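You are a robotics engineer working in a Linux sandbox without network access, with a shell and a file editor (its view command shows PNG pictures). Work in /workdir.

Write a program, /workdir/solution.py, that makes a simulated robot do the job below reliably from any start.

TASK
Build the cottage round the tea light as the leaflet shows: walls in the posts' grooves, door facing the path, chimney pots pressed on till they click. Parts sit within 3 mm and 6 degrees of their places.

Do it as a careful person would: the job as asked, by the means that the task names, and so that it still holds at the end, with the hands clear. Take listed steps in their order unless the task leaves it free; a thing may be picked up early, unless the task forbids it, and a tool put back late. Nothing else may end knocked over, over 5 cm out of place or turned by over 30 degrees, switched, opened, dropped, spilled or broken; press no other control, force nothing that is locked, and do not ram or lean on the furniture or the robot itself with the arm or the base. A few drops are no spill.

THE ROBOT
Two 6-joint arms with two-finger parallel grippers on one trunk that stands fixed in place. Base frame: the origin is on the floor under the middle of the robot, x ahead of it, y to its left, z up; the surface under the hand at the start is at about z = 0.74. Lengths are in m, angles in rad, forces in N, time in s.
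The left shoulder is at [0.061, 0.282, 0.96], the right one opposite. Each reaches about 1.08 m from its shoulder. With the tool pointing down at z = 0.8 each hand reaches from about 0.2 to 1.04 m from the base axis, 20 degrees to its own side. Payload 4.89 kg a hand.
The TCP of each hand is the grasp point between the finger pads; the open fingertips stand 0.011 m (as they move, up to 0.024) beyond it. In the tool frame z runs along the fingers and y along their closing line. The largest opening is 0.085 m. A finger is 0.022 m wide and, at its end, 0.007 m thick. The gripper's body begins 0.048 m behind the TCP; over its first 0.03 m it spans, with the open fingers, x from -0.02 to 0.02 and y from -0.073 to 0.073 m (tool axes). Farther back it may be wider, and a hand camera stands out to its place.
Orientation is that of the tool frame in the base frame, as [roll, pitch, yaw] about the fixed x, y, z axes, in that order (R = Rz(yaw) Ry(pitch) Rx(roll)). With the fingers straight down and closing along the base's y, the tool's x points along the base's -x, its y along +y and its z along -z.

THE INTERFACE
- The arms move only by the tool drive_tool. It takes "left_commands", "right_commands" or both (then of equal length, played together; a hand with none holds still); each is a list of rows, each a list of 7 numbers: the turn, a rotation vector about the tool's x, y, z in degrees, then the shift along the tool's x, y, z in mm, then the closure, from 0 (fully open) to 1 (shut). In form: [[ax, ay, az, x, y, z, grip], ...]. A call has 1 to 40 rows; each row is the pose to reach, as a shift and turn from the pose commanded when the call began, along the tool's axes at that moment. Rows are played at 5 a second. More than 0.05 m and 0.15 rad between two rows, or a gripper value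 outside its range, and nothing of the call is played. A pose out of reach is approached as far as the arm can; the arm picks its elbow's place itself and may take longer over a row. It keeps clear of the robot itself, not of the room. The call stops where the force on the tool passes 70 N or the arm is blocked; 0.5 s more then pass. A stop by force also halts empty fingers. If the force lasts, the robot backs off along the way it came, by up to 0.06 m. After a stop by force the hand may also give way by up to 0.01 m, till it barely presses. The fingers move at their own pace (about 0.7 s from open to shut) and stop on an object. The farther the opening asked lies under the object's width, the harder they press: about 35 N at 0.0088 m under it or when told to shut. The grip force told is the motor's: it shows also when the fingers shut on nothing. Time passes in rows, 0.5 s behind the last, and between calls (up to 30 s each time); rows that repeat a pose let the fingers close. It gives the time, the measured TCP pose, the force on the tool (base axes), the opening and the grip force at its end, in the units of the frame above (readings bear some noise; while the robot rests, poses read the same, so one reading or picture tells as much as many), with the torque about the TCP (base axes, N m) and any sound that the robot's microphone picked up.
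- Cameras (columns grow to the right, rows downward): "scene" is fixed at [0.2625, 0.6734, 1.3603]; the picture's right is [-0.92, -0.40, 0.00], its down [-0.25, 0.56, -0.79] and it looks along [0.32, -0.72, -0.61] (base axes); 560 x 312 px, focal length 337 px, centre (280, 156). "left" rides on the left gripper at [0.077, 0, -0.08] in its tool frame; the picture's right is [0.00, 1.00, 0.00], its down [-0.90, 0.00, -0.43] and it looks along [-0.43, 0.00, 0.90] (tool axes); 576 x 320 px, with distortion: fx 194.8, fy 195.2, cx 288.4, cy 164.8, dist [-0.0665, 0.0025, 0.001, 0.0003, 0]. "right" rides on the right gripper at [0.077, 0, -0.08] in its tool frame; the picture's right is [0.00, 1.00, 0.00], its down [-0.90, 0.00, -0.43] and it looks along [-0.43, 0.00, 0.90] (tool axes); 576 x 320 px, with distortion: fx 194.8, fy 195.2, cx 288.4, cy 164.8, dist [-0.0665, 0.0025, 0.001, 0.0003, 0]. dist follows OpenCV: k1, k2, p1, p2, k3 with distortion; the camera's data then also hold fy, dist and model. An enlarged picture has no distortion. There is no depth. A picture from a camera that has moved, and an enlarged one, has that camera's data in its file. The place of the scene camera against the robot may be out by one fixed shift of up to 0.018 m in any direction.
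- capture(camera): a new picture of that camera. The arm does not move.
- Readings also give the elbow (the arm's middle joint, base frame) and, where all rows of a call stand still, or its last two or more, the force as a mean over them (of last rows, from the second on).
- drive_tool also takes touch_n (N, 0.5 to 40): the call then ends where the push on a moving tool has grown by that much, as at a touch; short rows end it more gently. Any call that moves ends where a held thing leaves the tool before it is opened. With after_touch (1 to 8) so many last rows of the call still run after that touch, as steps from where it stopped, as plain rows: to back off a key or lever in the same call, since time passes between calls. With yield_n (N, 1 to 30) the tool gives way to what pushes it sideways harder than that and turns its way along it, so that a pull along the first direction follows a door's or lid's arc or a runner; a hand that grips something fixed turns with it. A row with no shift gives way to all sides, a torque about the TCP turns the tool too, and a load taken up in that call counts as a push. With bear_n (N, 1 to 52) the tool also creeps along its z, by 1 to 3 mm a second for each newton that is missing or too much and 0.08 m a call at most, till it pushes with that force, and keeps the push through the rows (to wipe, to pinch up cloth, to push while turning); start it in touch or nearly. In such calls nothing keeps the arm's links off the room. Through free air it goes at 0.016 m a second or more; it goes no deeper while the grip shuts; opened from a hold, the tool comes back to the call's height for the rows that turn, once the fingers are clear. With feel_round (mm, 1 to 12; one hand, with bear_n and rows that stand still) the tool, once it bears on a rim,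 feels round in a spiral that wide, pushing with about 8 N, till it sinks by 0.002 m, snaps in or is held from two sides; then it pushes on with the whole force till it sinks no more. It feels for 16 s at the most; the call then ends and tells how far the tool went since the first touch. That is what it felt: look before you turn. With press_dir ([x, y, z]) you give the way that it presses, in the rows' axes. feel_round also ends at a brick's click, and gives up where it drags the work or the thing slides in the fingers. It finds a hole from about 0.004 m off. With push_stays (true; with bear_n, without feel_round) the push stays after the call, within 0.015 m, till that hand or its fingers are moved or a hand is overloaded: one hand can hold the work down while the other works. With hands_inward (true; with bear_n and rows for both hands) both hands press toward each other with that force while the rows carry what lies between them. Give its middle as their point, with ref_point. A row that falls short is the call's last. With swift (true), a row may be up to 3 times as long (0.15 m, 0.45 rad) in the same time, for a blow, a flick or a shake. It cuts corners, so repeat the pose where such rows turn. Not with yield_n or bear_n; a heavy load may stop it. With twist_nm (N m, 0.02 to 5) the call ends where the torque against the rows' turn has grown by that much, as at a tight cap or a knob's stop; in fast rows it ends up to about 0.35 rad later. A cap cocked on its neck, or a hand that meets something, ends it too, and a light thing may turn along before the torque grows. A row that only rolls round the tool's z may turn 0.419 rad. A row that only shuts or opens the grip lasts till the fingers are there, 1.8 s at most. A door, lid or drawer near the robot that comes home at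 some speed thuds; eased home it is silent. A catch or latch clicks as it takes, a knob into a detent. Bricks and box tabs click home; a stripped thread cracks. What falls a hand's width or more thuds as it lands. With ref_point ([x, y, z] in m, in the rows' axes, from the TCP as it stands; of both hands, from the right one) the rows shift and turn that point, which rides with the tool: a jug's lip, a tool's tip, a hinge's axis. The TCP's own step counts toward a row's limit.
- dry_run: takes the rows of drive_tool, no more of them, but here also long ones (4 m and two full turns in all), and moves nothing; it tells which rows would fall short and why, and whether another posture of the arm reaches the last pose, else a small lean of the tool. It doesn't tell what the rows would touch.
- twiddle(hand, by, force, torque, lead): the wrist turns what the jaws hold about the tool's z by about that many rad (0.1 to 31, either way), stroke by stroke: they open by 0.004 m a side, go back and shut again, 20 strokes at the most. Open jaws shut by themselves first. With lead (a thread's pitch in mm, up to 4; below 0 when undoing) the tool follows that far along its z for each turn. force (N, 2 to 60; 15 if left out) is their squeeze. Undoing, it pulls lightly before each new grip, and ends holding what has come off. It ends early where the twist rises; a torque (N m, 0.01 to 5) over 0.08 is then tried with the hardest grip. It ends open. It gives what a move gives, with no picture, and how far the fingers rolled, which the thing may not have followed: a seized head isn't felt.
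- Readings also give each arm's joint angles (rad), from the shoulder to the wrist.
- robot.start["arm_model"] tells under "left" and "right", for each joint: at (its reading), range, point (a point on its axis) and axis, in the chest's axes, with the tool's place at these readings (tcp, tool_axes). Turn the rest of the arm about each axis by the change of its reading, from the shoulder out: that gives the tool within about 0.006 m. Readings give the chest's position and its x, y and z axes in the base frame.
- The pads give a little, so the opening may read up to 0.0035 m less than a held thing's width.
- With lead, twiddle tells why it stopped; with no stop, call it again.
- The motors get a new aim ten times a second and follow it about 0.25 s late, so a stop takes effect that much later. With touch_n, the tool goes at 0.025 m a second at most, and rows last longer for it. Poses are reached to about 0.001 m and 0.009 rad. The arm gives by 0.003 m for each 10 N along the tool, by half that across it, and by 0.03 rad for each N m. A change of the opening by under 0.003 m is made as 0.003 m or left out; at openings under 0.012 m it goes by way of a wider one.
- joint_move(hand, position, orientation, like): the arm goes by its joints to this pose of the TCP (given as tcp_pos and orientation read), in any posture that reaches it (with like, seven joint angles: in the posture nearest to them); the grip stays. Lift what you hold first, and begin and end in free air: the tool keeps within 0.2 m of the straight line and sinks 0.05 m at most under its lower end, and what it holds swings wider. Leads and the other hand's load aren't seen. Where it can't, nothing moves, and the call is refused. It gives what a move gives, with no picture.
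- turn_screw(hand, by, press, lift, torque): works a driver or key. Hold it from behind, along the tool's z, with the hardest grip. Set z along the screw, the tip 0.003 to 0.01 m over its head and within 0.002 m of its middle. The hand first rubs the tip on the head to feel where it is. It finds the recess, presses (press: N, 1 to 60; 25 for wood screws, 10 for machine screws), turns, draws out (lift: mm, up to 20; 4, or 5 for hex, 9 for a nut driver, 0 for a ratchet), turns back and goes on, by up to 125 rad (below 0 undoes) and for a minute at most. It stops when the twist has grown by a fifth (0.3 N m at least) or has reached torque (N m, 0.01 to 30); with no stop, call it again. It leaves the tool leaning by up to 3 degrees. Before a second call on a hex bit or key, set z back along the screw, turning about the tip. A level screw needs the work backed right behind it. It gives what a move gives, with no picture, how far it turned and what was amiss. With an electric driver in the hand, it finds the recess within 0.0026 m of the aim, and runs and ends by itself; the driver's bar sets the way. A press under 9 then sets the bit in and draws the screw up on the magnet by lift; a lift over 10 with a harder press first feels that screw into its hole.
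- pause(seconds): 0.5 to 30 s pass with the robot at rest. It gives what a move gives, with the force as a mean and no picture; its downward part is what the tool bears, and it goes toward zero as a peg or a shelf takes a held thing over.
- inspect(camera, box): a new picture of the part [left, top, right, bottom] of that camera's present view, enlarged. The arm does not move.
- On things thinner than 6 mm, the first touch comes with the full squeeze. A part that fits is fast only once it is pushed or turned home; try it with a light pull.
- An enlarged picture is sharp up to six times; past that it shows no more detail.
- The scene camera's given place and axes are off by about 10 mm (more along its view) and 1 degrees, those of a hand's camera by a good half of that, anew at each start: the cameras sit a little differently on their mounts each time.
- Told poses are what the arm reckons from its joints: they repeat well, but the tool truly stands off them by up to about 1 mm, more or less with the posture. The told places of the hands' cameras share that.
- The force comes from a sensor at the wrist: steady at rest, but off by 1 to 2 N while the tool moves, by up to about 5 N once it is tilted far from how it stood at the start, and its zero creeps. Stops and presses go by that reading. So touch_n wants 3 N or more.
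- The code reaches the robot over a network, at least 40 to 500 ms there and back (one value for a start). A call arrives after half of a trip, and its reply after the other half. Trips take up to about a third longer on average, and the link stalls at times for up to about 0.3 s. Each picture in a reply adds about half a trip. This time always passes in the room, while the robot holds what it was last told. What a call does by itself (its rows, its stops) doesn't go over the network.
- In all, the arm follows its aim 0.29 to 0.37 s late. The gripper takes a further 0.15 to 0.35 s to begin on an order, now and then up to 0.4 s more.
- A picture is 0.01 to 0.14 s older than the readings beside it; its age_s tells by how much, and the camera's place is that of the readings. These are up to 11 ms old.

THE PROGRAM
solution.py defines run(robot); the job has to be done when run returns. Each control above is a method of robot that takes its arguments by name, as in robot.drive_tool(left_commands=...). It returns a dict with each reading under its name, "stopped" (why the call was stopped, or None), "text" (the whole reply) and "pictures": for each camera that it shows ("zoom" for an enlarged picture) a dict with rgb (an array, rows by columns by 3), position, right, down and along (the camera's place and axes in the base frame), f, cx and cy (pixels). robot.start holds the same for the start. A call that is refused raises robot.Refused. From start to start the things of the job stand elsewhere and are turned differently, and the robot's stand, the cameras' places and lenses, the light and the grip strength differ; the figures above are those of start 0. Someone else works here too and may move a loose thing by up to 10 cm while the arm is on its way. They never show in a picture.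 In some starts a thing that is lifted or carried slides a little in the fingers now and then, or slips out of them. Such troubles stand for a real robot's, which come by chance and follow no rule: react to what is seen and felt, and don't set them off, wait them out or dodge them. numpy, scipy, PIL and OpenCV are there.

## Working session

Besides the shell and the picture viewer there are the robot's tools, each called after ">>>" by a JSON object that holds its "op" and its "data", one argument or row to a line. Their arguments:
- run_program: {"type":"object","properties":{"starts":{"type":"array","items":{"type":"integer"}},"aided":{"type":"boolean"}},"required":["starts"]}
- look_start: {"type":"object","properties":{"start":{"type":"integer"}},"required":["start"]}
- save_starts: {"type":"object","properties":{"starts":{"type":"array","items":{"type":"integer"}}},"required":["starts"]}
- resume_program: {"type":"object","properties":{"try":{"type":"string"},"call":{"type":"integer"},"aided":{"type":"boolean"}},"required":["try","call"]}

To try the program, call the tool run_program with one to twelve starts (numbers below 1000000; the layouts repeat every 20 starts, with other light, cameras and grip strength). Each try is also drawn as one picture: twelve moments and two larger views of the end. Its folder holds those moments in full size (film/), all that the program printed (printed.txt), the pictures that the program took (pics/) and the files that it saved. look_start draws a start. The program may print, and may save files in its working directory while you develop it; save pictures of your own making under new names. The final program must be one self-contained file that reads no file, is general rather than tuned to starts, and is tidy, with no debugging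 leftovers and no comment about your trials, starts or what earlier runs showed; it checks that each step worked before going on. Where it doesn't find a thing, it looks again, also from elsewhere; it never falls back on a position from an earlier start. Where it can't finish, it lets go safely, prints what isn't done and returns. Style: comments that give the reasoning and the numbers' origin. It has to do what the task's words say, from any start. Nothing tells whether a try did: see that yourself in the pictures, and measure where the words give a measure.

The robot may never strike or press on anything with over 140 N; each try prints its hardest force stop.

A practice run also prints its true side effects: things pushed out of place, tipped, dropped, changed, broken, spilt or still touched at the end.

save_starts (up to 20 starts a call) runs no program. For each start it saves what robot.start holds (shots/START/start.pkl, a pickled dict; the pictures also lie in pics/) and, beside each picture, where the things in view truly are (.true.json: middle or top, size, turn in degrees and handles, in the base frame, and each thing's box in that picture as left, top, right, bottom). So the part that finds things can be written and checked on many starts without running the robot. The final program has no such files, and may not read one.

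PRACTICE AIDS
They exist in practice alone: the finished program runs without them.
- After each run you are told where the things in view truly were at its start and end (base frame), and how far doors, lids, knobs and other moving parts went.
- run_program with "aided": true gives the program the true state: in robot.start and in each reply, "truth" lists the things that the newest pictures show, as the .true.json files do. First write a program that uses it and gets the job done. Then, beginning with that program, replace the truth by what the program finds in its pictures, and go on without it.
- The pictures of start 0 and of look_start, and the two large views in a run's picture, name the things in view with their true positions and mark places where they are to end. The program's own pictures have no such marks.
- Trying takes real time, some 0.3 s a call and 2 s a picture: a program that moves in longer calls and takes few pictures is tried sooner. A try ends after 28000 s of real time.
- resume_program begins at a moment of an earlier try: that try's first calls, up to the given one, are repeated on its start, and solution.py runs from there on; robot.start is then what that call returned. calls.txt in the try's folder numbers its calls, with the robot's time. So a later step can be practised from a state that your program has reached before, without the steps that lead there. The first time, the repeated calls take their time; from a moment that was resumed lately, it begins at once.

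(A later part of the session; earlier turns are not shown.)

```bash
cd /workdir; cat src/a_*.py src/b_*.py
```

```text
import copy
import functools
import heapq
import itertools

import cv2
import numpy as np
from scipy import ndimage
from scipy.optimize import least_squares
from scipy.sparse.csgraph import dijkstra
from scipy.spatial import ConvexHull
from scipy.spatial.transform import Rotation

MM = 0.001
UP = np.array([0.0, 0.0, 1.0])
HERE = np.eye(4)  # the pose of what is fixed in the work frame


class Trouble(Exception):
    """A step did not work out; the text says what was seen or felt."""


class Gone(Trouble):
    """A part is not where it was thought to be."""


class Stuck(Exception):
    """Trying again has not helped; the job can't go on."""


# ---------------------------------------------------------------- poses (4 x 4 matrices, metres)

def pose(rot=np.eye(3), at=(0, 0, 0)):
    t = np.eye(4)
    t[:3, :3], t[:3, 3] = rot, at
    return t


def shift(x=0.0, y=0.0, z=0.0):
    return pose(at=(x, y, z))


def rot_of(vector):
    return cv2.Rodrigues(np.array(vector, float))[0]


def vector_of(rot):
    return Rotation.from_matrix(rot[:3, :3]).as_rotvec()


def turn(axis, degrees):
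    return pose(rot_of(np.eye(3)["xyz".index(axis)] * np.radians(degrees)))


def inverse(t):
    return pose(t[:3, :3].T, -t[:3, :3].T @ t[:3, 3])


def carry(t, points):
    return np.asarray(points) @ t[:3, :3].T + t[:3, 3]


def nudged(t, x, pivot):
    """t shifted by x[:3] and turned by the rotation vector x[3:] about the point pivot."""
    rot = rot_of(x[3:6])
    return pose(rot, pivot + x[:3] - rot @ pivot) @ t


def unit(v):
    return v / np.maximum(np.linalg.norm(v, axis=-1, keepdims=True), 1e-12)


def angle_between(a, b):
    return np.degrees(np.arccos(np.clip(unit(a) @ unit(b), -1, 1)))


def rot_onto(a, b):
    """The shortest rotation that takes direction a to direction b."""
    axis = np.cross(a, b)
    if np.linalg.norm(axis) < 1e-9:
        axis = np.cross(a, [0.6, 0.8, 0.0])
    return rot_of(unit(axis) * np.radians(angle_between(a, b)))


def heading(t):
    return np.degrees(np.arctan2(t[1, 0], t[0, 0]))


def wrapped(degrees):
    return (degrees + 180.0) % 360.0 - 180.0


# ---------------------------------------------------------------- shapes

class Solid:
    """A convex body, as corners, bounding planes and the directions of its edges."""

    def __init__(self, corners_mm):
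        self.corners = np.array(corners_mm, float) * MM
        hull = ConvexHull(self.corners)
        planes = np.unique(hull.equations.round(7), axis=0)
        self.normals, self.offsets = planes[:, :3], planes[:, 3]
        creases = np.cross(hull.equations[:, None, :3], hull.equations[hull.neighbors, :3])
        creases = unit(creases[np.linalg.norm(creases, axis=2) > 1e-3])
        self.edges = np.unique((creases * np.sign(creases @ [3.1, 1.7, 1])[:, None]).round(3), axis=0)
        self.middle = (self.corners.min(0) + self.corners.max(0)) / 2
        self.radius = np.linalg.norm(self.corners - self.middle, axis=1).max()

    def distance(self, points):
        """Distance to the farthest plane: never more than the true one, negative inside."""
        return (points @ self.normals.T + self.offsets).max(1)

    def gap(self, other, t, enough):
        """The widest slab that fits between this body and the other one, which stands at t."""
        corners, rot = carry(t, other.corners), t[:3, :3]
        found = ((corners @ self.normals.T).min(0) + self.offsets).max()
        if found < enough:
            crossed = np.cross(self.edges[:, None], other.edges @ rot.T).reshape(-1, 3)
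            axes = np.vstack([other.normals @ rot.T, unit(crossed[crossed.any(1)])])
            mine, theirs = self.corners @ axes.T, corners @ axes.T
            found = max(found, (mine.min(0) - theirs.max(0)).max(), (theirs.min(0) - mine.max(0)).max())
        return found

    def hides(self, points, eye, margin):
        """Which sight lines from eye to the points pass through the body, grown by margin."""
        start = self.normals @ eye + self.offsets - margin
        slope = (points - eye) @ self.normals.T
        slope[np.abs(slope) < 1e-12] = 1e-12
        cut = -start / slope
        enter = np.where(slope < 0, cut, 0.0).max(1)
        leave = np.where(slope > 0, cut, 1.0).min(1)
        return np.maximum(enter, 0.0) < np.minimum(leave, 1.0)


def box(xs, ys, zs):
    return Solid(list(itertools.product(xs, ys, zs)))


def drum(*profile, at=(0, 0)):
    """A convex turned body from (radius, height) pairs in mm."""
    a = np.arange(20) * np.pi / 10
    return Solid([(at[0] + r * c, at[1] + r * s, z)
                  for r, z in profile for c, s in zip(np.cos(a), np.sin(a))])


def loop(outline, z):
    """The edges of a level polygon."""
    return [((*a, z), (*b, z)) for a, b in zip(outline, outline[1:] + outline[:1])]


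def oblong(half_x, half_y, x=0.0, y=0.0):
    return [(x + i * half_x, y + j * half_y) for i, j in ((-1, -1), (1, -1), (1, 1), (-1, 1))]


def prism(outline, low, high):
    return loop(outline, low) + loop(outline, high) + [((*p, low), (*p, high)) for p in outline]


class Shape:
    """A rigid thing: convex solids for collisions and hiding, and the edges that a camera sees.

    Edges are straight lines, circles (x, y, radius, z) and the outlines of cone pieces
    (x, y, radius, z, radius, z), all in mm in the thing's own frame.
    """

    def __init__(self, solids, lines=(), circles=(), cones=()):
        self.solids = solids
        self.lines = np.array(lines, float).reshape(-1, 2, 3) * MM
        self.circles = np.array(circles, float).reshape(-1, 4) * MM
        self.cones = np.array(cones, float).reshape(-1, 6) * MM
        self.corners = np.vstack([s.corners for s in solids])
        self.middle = (self.corners.min(0) + self.corners.max(0)) / 2
        self.radius = np.linalg.norm(self.corners - self.middle, axis=1).max()
        self.middles = np.array([s.middle for s in solids])
        self.radii = np.array([s.radius for s in solids])

    def clearance(self, t, things, enough):
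        """The least gap, up to enough, between this shape at t and the (shape, pose) things."""
        for other, at in things:
            here = inverse(at) @ t
            if np.linalg.norm(carry(here, self.middle) - other.middle) > self.radius + other.radius + enough:
                continue
            middles = carry(here, self.middles)
            for solid in other.solids:
                for i in np.flatnonzero(solid.distance(middles) - self.radii < enough):
                    enough = min(enough, solid.gap(self.solids[i], here, enough))
        return enough

    def hides(self, points, eye, margin):
        hidden = np.zeros(len(points), bool)
        rays = unit(points - eye)
        for solid in self.solids:
            near = np.linalg.norm(np.cross(rays, solid.middle - eye), axis=1) < solid.radius + margin
            if near.any():
                hidden[near] |= solid.hides(points[near], eye, margin)
        return hidden

    def edge_points(self, eye, spacing):
        """Points along the edges that show from eye, and the edges' directions there."""
        lines = list(self.lines)
        for x, y, r0, z0, r1, z1 in self.cones:
            # The outline runs where the cone's normal is square to the sight line.
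            reach = np.hypot(eye[0] - x, eye[1] - y)
            cosine = (r0 + (r1 - r0) * (eye[2] - z0) / (z1 - z0)) / max(reach, 1e-9)
            for side in (-1, 1) if abs(cosine) < 1 else ():
                a = np.arctan2(eye[1] - y, eye[0] - x) + side * np.arccos(cosine)
                lines.append(np.array([(x + r * np.cos(a), y + r * np.sin(a), z)
                                       for r, z in ((r0, z0), (r1, z1))]))
        points, along = [], []
        for a, b in lines:
            n = max(1, round(np.linalg.norm(b - a) / spacing))
            points.append(a + np.outer((np.arange(n) + 0.5) / n, b - a))
            along.append(np.tile(unit(b - a), (n, 1)))
        for x, y, r, z in self.circles:
            a = np.linspace(0, 2 * np.pi, max(8, round(2 * np.pi * r / spacing)), endpoint=False)
            points.append(np.c_[x + r * np.cos(a), y + r * np.sin(a), np.full(len(a), z)])
            along.append(np.c_[-np.sin(a), np.cos(a), np.zeros(len(a))])
        points, along = np.vstack(points), np.vstack(along)
        shown = ~self.hides(points, eye, -0.12 * MM)
        return points[shown], along[shown]


def turned(profile, circles=()):
    """A turned part from its outline, (radius, height) pairs from the foot up."""
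    pieces = [(a, b) for a, b in zip(profile, profile[1:]) if b[1] > a[1]]
    return Shape([drum(a, b) for a, b in pieces],
                 circles=[(0, 0, r, z) for r, z in circles],
                 cones=[(0, 0, *a, *b) for a, b in pieces])


# ---------------------------------------------------------------- the kit and the hand
# All sizes are in mm and were measured on the parts with the hand cameras. Every part has its
# origin in the middle of the face that it rests on in the cottage, with z up.

# The base: origin in the middle of its top, the path runs out towards -x.
BASE_HIGH = 15
BOARD_HIGH = 11
HOUSE_X = 26
SOCKETS = [(HOUSE_X + 38 * i, 46 * j) for i in (1, -1) for j in (1, -1)]
TREE_SOCKET = (-68, -46)
# The sockets' dark mouths lie 1.2 mm down, under a chamfer.
BASE = Shape([box((-91.7, 91.7), (-71.7, 71.7), (-BASE_HIGH, -1.5))],
             lines=loop(oblong(91.7, 71.7), 0) + loop(oblong(4.35, 4.35, *TREE_SOCKET), -1.2)
             + [e for x, y in SOCKETS for e in loop(oblong(5.25, 5.25, x, y), -1.2)])

# A post has grooves in its +x and +y faces and a square peg under its shoulder.
GROOVE = 2.65
POST_HIGH = 75
POST_OUTLINE = [(-9, -9), (9, -9), (9, -GROOVE), (4, -GROOVE), (4, GROOVE), (9, GROOVE), (9, 9),
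                (GROOVE, 9), (GROOVE, 4), (-GROOVE, 4), (-GROOVE, 9), (-9, 9)]
POST = Shape([box(xs, ys, (0, POST_HIGH)) for xs, ys in
              (((-9, 4), (-9, 4)), ((-9, 9), (-9, -GROOVE)), ((-9, -GROOVE), (-9, 9)),
               ((GROOVE, 9), (GROOVE, 9)))] + [box((-5, 5), (-5, 5), (-11, 0))],
             lines=prism(POST_OUTLINE, 0, POST_HIGH) + prism(oblong(5, 5), -9, 0))

WALL_HIGH = 74


def wall_shape(half, panel=None):
    """A wall runs along its x. panel is the (half width, foot, top) of its door or window."""
    lines = prism(oblong(half, 2), 0, WALL_HIGH)
    if panel:
        x, low, high = panel
        corners = [(-x, low), (-x, high), (x, high), (x, low)]
        sides = list(zip(corners, corners[1:] + corners[:1]))[:4 if low else 3]
        lines += [((a[0], y, a[1]), (b[0], y, b[1])) for a, b in sides for y in (-2, 2)]
    return Shape([box((-half, half), (-2, 2), (0, WALL_HIGH))], lines=lines)


PLAIN, WINDOW, DOOR = wall_shape(41), wall_shape(33, (14, 18.5, 55.5)), wall_shape(41, (13, 0, 46.4))

# The roof: ridge along x. Its frame hangs 5 mm down round the posts; origin on the ceiling.
RIDGE_FOOT, RIDGE_TOP = 42.8, 57
STUD_X = 44
ROOF = Shape([box((-53.5, 53.5), (-62, 62), (-5, 5)),
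              Solid([(x, s * y, z) for x in (-55.5, 55.5) for s in (-1, 1)
                     for y, z in ((64.5, 4.5), (63.5, 3), (7, RIDGE_FOOT))]),
              box((-56.5, 56.5), (-6.9, 6.9), (RIDGE_FOOT - 1, RIDGE_TOP))]
             + [drum((2.8, RIDGE_TOP), (2.8, 64.5), (1.3, 68), at=(x, 0)) for x in (-STUD_X, STUD_X)],
             lines=prism(oblong(56.5, 6.9), RIDGE_FOOT, RIDGE_TOP) + loop(oblong(53.5, 62), -5)
             + [((x, s * 6.9, RIDGE_FOOT), (x, s * 61, 6.8)) for x in (-55.5, 55.5) for s in (-1, 1)],
             circles=[(x, 0, 2.8, RIDGE_TOP) for x in (-STUD_X, STUD_X)],
             cones=[(x, 0, 2.8, RIDGE_TOP, 2.8, 64.5) for x in (-STUD_X, STUD_X)])

POT_HIGH = 21.7
POT = turned([(8.8, 0), (8.5, 18), (9.15, 18), (9.15, POT_HIGH)],
             circles=[(8.8, 0), (3.2, 0), (9.15, 18), (9.15, POT_HIGH), (5.9, POT_HIGH)])
LIGHT = turned([(18.3, 0), (18.4, 18), (2.5, 18), (4.9, 25), (2.9, 31), (0.7, 36.3)],
               circles=[(18.3, 0), (18.4, 18)])
TREE = turned([(4, -10), (4, 0), (7.5, 0), (7.5, 8), (14, 8), (14, 20), (10, 30), (11.5, 30),
               (6, 44), (7.7, 44), (0.7, 60)], circles=[(7.5, 0), (14, 8)])


# The board holds the base, a rack of posts, slots for the walls and an empty stand. The leaflet
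# leans behind it and is loose, so nothing may brush it.
BOARD_Z, TABLE_Z = -BASE_HIGH, -BASE_HIGH - BOARD_HIGH
RACK = [(x, -140, -3) for x in (-90, -32, 26, 84)]
SLOTS = [(x, 158, BOARD_Z) for x in (-110, -35, 45, 110)]
TABLE = Shape([box((-900, 900), (-1200, 1200), (-200, TABLE_Z)),
               box((-155, 155), (-380, 380), (-200, BOARD_Z))])
BOARD = Shape([box((-153, 153), (-378, 378), (BOARD_Z - 1, BOARD_Z))])
PATH = Shape([Solid([(x, y + side, z) for x, y in ((-92, 16), (-8, -3)) for side in (-16, 16) for z in (-1, 0)])])
PLATE = Shape([box((-91.7, 91.7), (-71.7, 71.7), (BOARD_Z, 0))])
HOLDERS = Shape([drum((23, 0), (23, 6), at=(HOUSE_X, 0)),
                 box((-105, 99), (-154, -126), (BOARD_Z, -3)),
                 box((20, 40), (-335, -315), (BOARD_Z, -3))]
                + [box((i * 68, i * 99), (j * 48, j * 79), (BOARD_Z, -3))
                   for i in (-1, 1) for j in (-1, 1)]
                + [box((x - 8, x + 8), (y - 47, y + 47), (BOARD_Z, -3)) for x, y, _ in SLOTS])
LEAFLET = Shape([Solid([(x, y, z) for y in (-210, 210)
                        for x, z in ((160, TABLE_Z), (345, 240), (350, 240), (350, TABLE_Z))])])
# Past the board's ends lie other people's things: tall ones at the back, low ones at the front.
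NEIGHBOURS = Shape([box((20, 400), (-1200, -452), (TABLE_Z, 95)),
                    box((150, 400), (-1200, -500), (TABLE_Z, 250)),
                    box((-170, 20), (-1200, -505), (TABLE_Z, -10)),
                    box((-140, 80), (425, 700), (TABLE_Z, 20)),
                    box((80, 400), (400, 700), (TABLE_Z, 50))])


def finger_tip(gap):
    """How far the fingertips stand beyond the TCP: they swing on links 57 mm long."""
    return np.sqrt(0.057 ** 2 - (gap / 2 - 0.006) ** 2) - 0.0327


def lowest_point(t, gap):
    """The lowest point of the pads with the tool at t, taken midway between the two."""
    outline = hand_shape(gap).solids[1].corners * (1, 0, 1)
    points = carry(t, outline)
    return points[points[:, 2] < points[:, 2].min() + 0.01 * MM].mean(0)


def hand_shape(gap, in_view=False):
    """The hand in the tool frame with the fingers so far apart; or just what its camera sees."""
    return _hand_shape(round(gap / MM) / 2, in_view)


@functools.cache
def _hand_shape(half, in_view):
    tip = finger_tip(2 * half * MM) / MM
    solids = [box((-21, 21), (-41, 41), (-100, -46))]
    for s in (-1, 1):
        pad = [(x * w, s * y, z) for x in (-1, 1) for y in (half, half + 7)
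               for w, z in ((6.5, tip), (9.8, tip - 1.5), (11, tip - 5), (11, tip - 38))]
        links = [(x, s * y, z) for x in (-19, 19) for y, z in
                 ((half + 2, tip - 42), (half + 14, tip - 37), (half + 34, tip - 44),
                  (half + 37, tip - 54), (61 + half / 4, -60 - half / 2), (64 + half / 4, -95), (10, -95))]
        back = box((-8, 8), (s * (half + 7), s * (half + 14)), (tip - 42, tip - 6))
        solids += [Solid(pad), Solid(links), back]
    if not in_view:
        camera = [(x, y, z) for y in (-22, 22) for x, z in
                  ((62, -91), (82, -80), (98, -112), (80, -121), (38, -130), (38, -118))]
        solids += [drum((39, -240), (39, -94)), box((-58, -28), (-19, 19), (-129, -80)),
                   Solid(camera)]
    return Shape(solids)
```

```bash
cd /workdir; cat src/c_*.py
```

```text
# ---------------------------------------------------------------- pictures

def camera_pose(picture):
    axes = np.c_[picture["right"], picture["down"], picture["along"]]
    return pose(Rotation.from_matrix(axes).as_matrix(), picture["position"])


class View:
    """An undistorted picture of a hand camera, with what stood in front of the camera."""

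    def __init__(self, picture, arm, gap, rival=()):
        self.rgb = picture["rgb"].astype(np.float32)
        self.smooth = cv2.GaussianBlur(self.rgb, (0, 0), 0.7)
        self.size = np.array(self.rgb.shape[1::-1])
        self.f = picture["f"]
        self.centre = np.array([picture["cx"], picture["cy"]]) - 0.5  # as array indices
        self.arm, self.gap, self.rival = arm, gap, list(rival)
        self.reckoned = camera_pose(picture) @ inverse(arm.told_mount)
        self.mend = np.eye(4)  # see anchor()

    @property
    def tool(self):
        return self.mend @ self.arm.frame @ self.reckoned

    @property
    def camera(self):
        return self.tool @ self.arm.mount

    def colour(self):
        """Hue (0 red, 90 yellow, 135 green) and strength, which is 0 on the board, lit or not."""
        r, g, b = np.moveaxis(np.log((self.smooth + 3) / self.arm.grey), 2, 0)
        return np.degrees(np.arctan2(g - b, r - g)), np.hypot(r - g, g - b)

    def scale(self, point):
        """Pixels per metre at that point."""
        return self.f / max(carry(inverse(self.camera), point)[2], 0.02)

    def pixels(self, in_camera):
        return self.centre + self.f * in_camera[..., :2] / np.maximum(in_camera[..., 2:], 1e-3)

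    def project(self, points):
        return self.pixels(carry(inverse(self.camera), points))

    def ray(self, pixel):
        return unit(self.camera[:3, :3] @ np.r_[(np.asarray(pixel) - self.centre) / self.f, 1.0])

    def at_height(self, pixel, z):
        eye, ray = self.camera[:3, 3], self.ray(pixel)
        return eye + ray * (z - eye[2]) / min(ray[2], -0.05)

    def inside(self, pixels, border=0):
        return ((pixels >= border) & (pixels <= self.size - 1 - border)).all(-1)

    def sample(self, image, pixels):
        grid = pixels.astype(np.float32)
        return cv2.remap(image, grid[..., 0], grid[..., 1], cv2.INTER_LINEAR,
                         borderMode=cv2.BORDER_REPLICATE)

    def outline(self, things, margin=0.0):
        """The pixels that the (shape, pose) things cover, each grown by margin."""
        mask = np.zeros(self.rgb.shape[:2], np.uint8)
        for shape, t in things:
            seen = inverse(self.camera) @ t
            for solid in shape.solids:
                corners = carry(seen, solid.corners + margin * np.sign(solid.corners - solid.middle))
                if corners[:, 2].max() > 10 * MM:
                    corners[:, 2] = np.maximum(corners[:, 2], 10 * MM)
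                    hull = cv2.convexHull(np.round(self.pixels(corners) * 4).astype(np.int32))
                    cv2.fillConvexPoly(mask, hull, 1, shift=2)
        return mask.astype(bool)

    def blockers(self):
        """The camera's own fingers and the other hand, as (shape, pose)."""
        return [(hand_shape(self.gap, True), self.tool)] + self.rival

    def hands(self):
        return self.outline(self.blockers(), 1 * MM)


# ---------------------------------------------------------------- fitting a shape to edges

STEP = 0.5  # px between samples across an edge
FAINT = 0.02  # relative change of colour per px that counts as half an edge; grain gives less


class Edges:
    """What one picture shows across each of a shape's edges, for one assumed pose."""

    def __init__(self, view, shape, seen, others, reach):
        eye = inverse(seen)[:3, 3]
        self.scale = view.f / np.linalg.norm(eye - shape.middle)  # px per m
        points, along = shape.edge_points(eye, max(5 / self.scale, shape.radius / 30))
        in_camera = carry(seen, points)
        pixels = view.pixels(in_camera)
        tangents = view.pixels(carry(seen, points + along * 0.1 * MM)) - pixels
        # An edge seen end-on has no direction in the picture.
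        keep = view.inside(pixels, 3) & (np.linalg.norm(tangents, axis=1) > 0.02 * MM * self.scale)
        camera = view.camera
        for other, t in view.blockers() + list(others):
            local = inverse(t) @ camera
            if keep.any():
                keep[keep] = ~other.hides(carry(local, in_camera[keep]), local[:3, 3], 0.3 * MM)
        self.view, self.points, self.pixels = view, points[keep], pixels[keep]
        tangents = unit(tangents[keep])
        self.normals = tangents[:, ::-1] * (-1, 1)
        half = int(np.clip(reach * self.scale, 3, 60) / STEP)
        self.offsets = np.arange(-half, half + 1) * STEP
        self.slope = self.strength = np.zeros((0, len(self.offsets)))
        if keep.any():
            across = np.arange(-half - 1, half + 2) * STEP
            grid = self.pixels[:, None] + across[:, None] * self.normals[:, None]
            colours = sum(view.sample(view.smooth, grid + k * tangents[:, None])
                          for k in (-2, -1, 0, 1, 2)) / 5
            self.slope = np.linalg.norm(colours[:, 2:] - colours[:, :-2], axis=2) / (2 * STEP)
            contrast = self.slope / (np.linalg.norm(colours[:, 1:-1], axis=2) + 40)
            self.strength = contrast ** 2 / (contrast ** 2 + FAINT ** 2)

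    def moved(self, seen):
        """How far the edges move across themselves (px) when the shape is seen so."""
        return ((self.view.pixels(carry(seen, self.points)) - self.pixels) * self.normals).sum(1)

    def peaks(self):
        """Strength at the sharpest point of each picture edge (else 0), and its exact offset."""
        g = np.pad(self.slope, ((0, 0), (1, 1)), constant_values=np.inf)
        left, mid, right = g[:, :-2], g[:, 1:-1], g[:, 2:]
        # Sharpening rings an edge with weaker ones up to 3 px away.
        top = (mid >= left) & (mid > right) & (mid > 0.5 * ndimage.maximum_filter1d(mid, 13, axis=1))
        with np.errstate(all="ignore"):
            fine = np.where(top, 0.5 * (left - right) / (left - 2 * mid + right), 0.0)
        return np.where(top, self.strength, 0.0), self.offsets + STEP * fine


class Fit:
    """Result of fit(): the parameters, their standard errors, and the share of edge found."""

    def __init__(self, x, error, support, count):
        self.x, self.error, self.support, self.count = x, error, support, count


def fit(sights, spread, search=True, start=None):
    """Finds the parameters x, about 0 within spread, that lay shapes' edges on the pictures'.

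    A sight is (view, shape, seen, others): seen(x) is the shape's pose in that camera's frame,
    others are (shape, pose) that may hide it. Parameters with spread 0 stay as they are.
    """
    spread = np.asarray(spread, float)
    free = np.flatnonzero(spread)
    x = np.zeros(len(spread)) if start is None else np.array(start, float)
    rng = np.random.default_rng(0)
    result = Fit(x, spread, 0.0, 0)

    def linearise(width):
        rows = []
        for view, shape, seen, others in sights:
            here = seen(x)
            steps = [seen(x + 0.01 * spread * np.eye(len(x))[i]) for i in free]
            travel = np.sqrt(sum(((carry(s, shape.corners[::3]) - carry(here, shape.corners[::3]))
                                  ** 2).sum(1).max() for s in steps)) * 100
            edges = Edges(view, shape, here, others, width * travel)
            if len(edges.points):
                rows.append((edges, np.stack([edges.moved(s) for s in steps], 1) * 100))
        return rows

    # First a wide random search, narrowed round by round, so that no near edge misleads the fit.
    for width in (1.0, 0.35) if search else ():
        rows = linearise(2 * width)
        if not rows:
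            return result
        best, cloud = np.zeros((1, len(free))), np.eye(len(free)) * width
        for blur in (0.2, 0.1, 0.05, 0.03):
            tries = np.vstack([best, best[rng.integers(len(best), size=1200)]
                               + rng.normal(size=(1200, len(free))) @ cloud])
            score = -0.004 * ((tries + x[free] / spread[free]) ** 2).sum(1)
            total = sum(len(edges.points) for edges, _ in rows)
            for edges, jacobian in rows:
                soft = max(1.0, blur * width * np.median(np.linalg.norm(jacobian, axis=1))) / STEP
                strength = edges.peaks()[0]
                field = np.zeros_like(strength)
                for k in range(-int(2.5 * soft), int(2.5 * soft) + 1):
                    field = np.maximum(field, ndimage.shift(strength, (0, k), order=0)
                                       * np.exp(-0.5 * (k / soft) ** 2))
                at = np.rint(tries @ jacobian.T / STEP).astype(int) + field.shape[1] // 2
                at = np.clip(at, 0, field.shape[1] - 1)
                score += field[np.arange(len(field)), at].sum(1) / total
            best = tries[np.argsort(-score)[:25]]
            cloud = np.linalg.cholesky(0.25 * np.cov(best.T).reshape(len(free), -1)
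                                       + (0.5 * blur * width) ** 2 * np.eye(len(free))).T
        x[free] += best[0] * spread[free]

    # Then least squares on the nearest edges, with the odd ones weighted down.
    for gate in (2.5, 1.5, 1.0):
        rows = linearise(0.0)
        if not rows:
            return result
        peaks = [edges.peaks() for edges, _ in rows]
        jacobian = np.vstack([j for _, j in rows])
        step = np.zeros(len(free))
        for _ in range(6):
            miss, weight = [], []
            for (edges, j), (strength, offset) in zip(rows, peaks):
                off = offset - (j @ step)[:, None]
                liking = strength * np.exp(-0.5 * (off / gate) ** 2)
                pick = np.arange(len(off)), liking.argmax(1)
                miss.append(off[pick])
                weight.append(liking[pick])
            miss, weight = np.concatenate(miss), np.concatenate(weight)
            # Neighbouring points err alike, so a point counts as if good to 1 px only.
            normal = jacobian.T @ (jacobian * weight[:, None]) + np.eye(len(free))
            step += np.linalg.solve(normal, jacobian.T @ (weight * miss) - step - x[free] / spread[free])
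        x[free] += step * spread[free]
        error = np.zeros(len(x))
        error[free] = np.sqrt(np.diag(np.linalg.inv(normal))) * spread[free]
        result = Fit(x, error, weight.mean(), len(weight))
    return result


def fit_pose(views, shape, guess, spread, others=(), axes=None, give=0.0):
    """Refines a pose; spread is 3 shifts (mm) and 3 turns (degrees).

    The shifts run along the frame axes and the turns go about it; left out, that is the shape's
    own frame moved to its middle. give (mm) is how far each later view may be off the first.
    """
    axes = guess @ pose(at=shape.middle) if axes is None else axes
    local = inverse(axes) @ guess

    def placed(x):
        return axes @ pose(rot_of(x[3:6]), x[:3]) @ local

    def seen(back, i, x):
        return back @ shift(*x[3 + 3 * i:6 + 3 * i] * (i > 0)) @ placed(x)

    sights = [(view, shape, functools.partial(seen, inverse(view.camera), i), others)
              for i, view in enumerate(views)]
    result = fit(sights, np.r_[np.array(spread[:3]) * MM, np.radians(spread[3:]),
                               [give * MM] * (3 * len(views) - 3)])
    result.pose = placed(result.x)
    return result


def anchor(view, landmarks, others):
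    """Shifts a view so that the (shape, pose) landmarks show where they are known to be.

    An arm errs by a millimetre or so. What is then measured in this view is right against the
    landmarks all the same. Returns the share of their edges that was found.
    """
    back = inverse(view.camera)
    sights = [(view, shape, lambda x, t=t: back @ shift(*-x) @ t,
               [other for other in others if other[1] is not t]) for shape, t in landmarks]
    result = fit(sights, [1.2 * MM] * 3)
    if result.support > 0.4:
        view.mend = shift(*result.x) @ view.mend
    return result.support


# ---------------------------------------------------------------- the base, and the camera's mount

def blobs(mask, least):
    """The connected patches of a mask with at least so many pixels, largest first."""
    count, labels, stats, _ = cv2.connectedComponentsWithStats(mask.astype(np.uint8))
    order = sorted(range(1, count), key=lambda i: -stats[i, cv2.CC_STAT_AREA])
    return [labels == i for i in order if stats[i, cv2.CC_STAT_AREA] >= least]


def centroid(mask):
    return np.argwhere(mask).mean(0)[::-1]


def lawns(view):
    """Green patches with their holes filled. Warm light leaves no other thing's green over red."""
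    r, g, b = np.moveaxis(view.smooth, 2, 0)
    green = ndimage.binary_opening((g > r * 1.02) & (g > b * 1.2) & (g > 25), iterations=1)
    return [ndimage.binary_fill_holes(m) for m in blobs(green, 300)]


def spot_base(view, table_z):
    """The base's rough pose from one picture, or None: a green oblong of its size with a path."""
    z = table_z + (BOARD_HIGH + BASE_HIGH) * MM
    for lawn in lawns(view):
        rim = max(cv2.findContours(lawn.astype(np.uint8), cv2.RETR_EXTERNAL, cv2.CHAIN_APPROX_NONE)[0],
                  key=len)[:, 0]
        ground = np.array([view.at_height(p, z)[:2] for p in rim], np.float32)
        middle, sides, angle = cv2.minAreaRect(ground / np.float32(MM))
        if abs(max(sides) - 187) > 22 or abs(min(sides) - 147) > 20:
            continue
        whole = cv2.fillConvexPoly(np.zeros(lawn.shape, np.uint8), cv2.convexHull(rim), 1)
        blue = view.smooth[..., 2]
        stones = ndimage.binary_erosion(whole, iterations=2) & (blue > 1.7 * np.median(blue[lawn]))
        if stones.sum() < 0.01 * lawn.sum():
            continue
        t = shift(*np.array(middle) * MM, z) @ turn("z", angle + 90 * (sides[1] > sides[0]))
        path = carry(inverse(t), view.at_height(centroid(stones), z))
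        return t if path[0] < 0 else t @ turn("z", 180)
    return None


def calibrate(views):
    """Finds how the camera truly sits on the hand, and sets the arm's work frame on the base.

    The views show the base from differently turned and tilted hands. Only the true mount makes
    them all agree. The sockets' dark spots give the first answer and all edges the final one.
    """
    arm, origin = views[0].arm, np.zeros(3)
    sockets = np.array([(x, y, -1.2) for x, y in SOCKETS + [TREE_SOCKET]]) * MM
    pairs = []
    for view in views:
        seen = np.zeros(view.rgb.shape[:2], bool)
        for lawn in lawns(view)[:1]:
            green = view.smooth[..., 1]
            seen = ndimage.binary_erosion(lawn, iterations=3) & (green < 0.68 * np.median(green[lawn]))
        for spot in blobs(seen & ~view.hands(), 15):
            miss = np.linalg.norm(sockets - view.at_height(centroid(spot), 0.0), axis=1)
            if miss.min() < 25 * MM:
                pairs.append((view, sockets[miss.argmin()], centroid(spot)))
    if len(pairs) < 3 * len(views):
        raise Trouble("too few of the base's sockets show")

    def mount(x):
        return arm.told_mount @ nudged(np.eye(4), x[:6], origin)

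    def base(x):
        return nudged(np.eye(4), np.r_[x[6:9], 0, 0, x[9]], origin)

    def seen(view, x):
        return inverse(view.tool @ mount(x)) @ base(x)

    # The mount is said to be off by some 6 mm and 0.6 degrees.
    spread = np.array([0.008] * 3 + [0.012] * 3 + [0.02, 0.02, 0.02, 0.1])
    rough = least_squares(
        lambda x: np.concatenate([v.pixels(carry(seen(v, x), p)) - q for v, p, q in pairs] + [x / spread]),
        np.zeros(10), loss="soft_l1", x_scale=spread)
    result = fit([(v, BASE, functools.partial(seen, v), []) for v in views], spread,
                 search=False, start=rough.x)
    if result.support < 0.6:
        raise Trouble("the pictures of the base do not agree")
    arm.mount, arm.frame = mount(result.x), inverse(base(result.x)) @ arm.frame

    # The board round the base is a neutral grey, which gives this camera's colour cast.
    round_base = np.array([(x, y, -BASE_HIGH) for x in range(-145, 146, 5) for y in range(-120, 121, 5)
                           if abs(x) > 110 or abs(y) > 90]) * MM
    greys = []
    for view in views:
        pixels = view.project(round_base)
        greys.append(view.sample(view.smooth, pixels[view.inside(pixels)][None])[0] + 1)
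    greys = np.vstack(greys)
    arm.grey = np.median(greys / greys[:, 1:2], axis=0)
```

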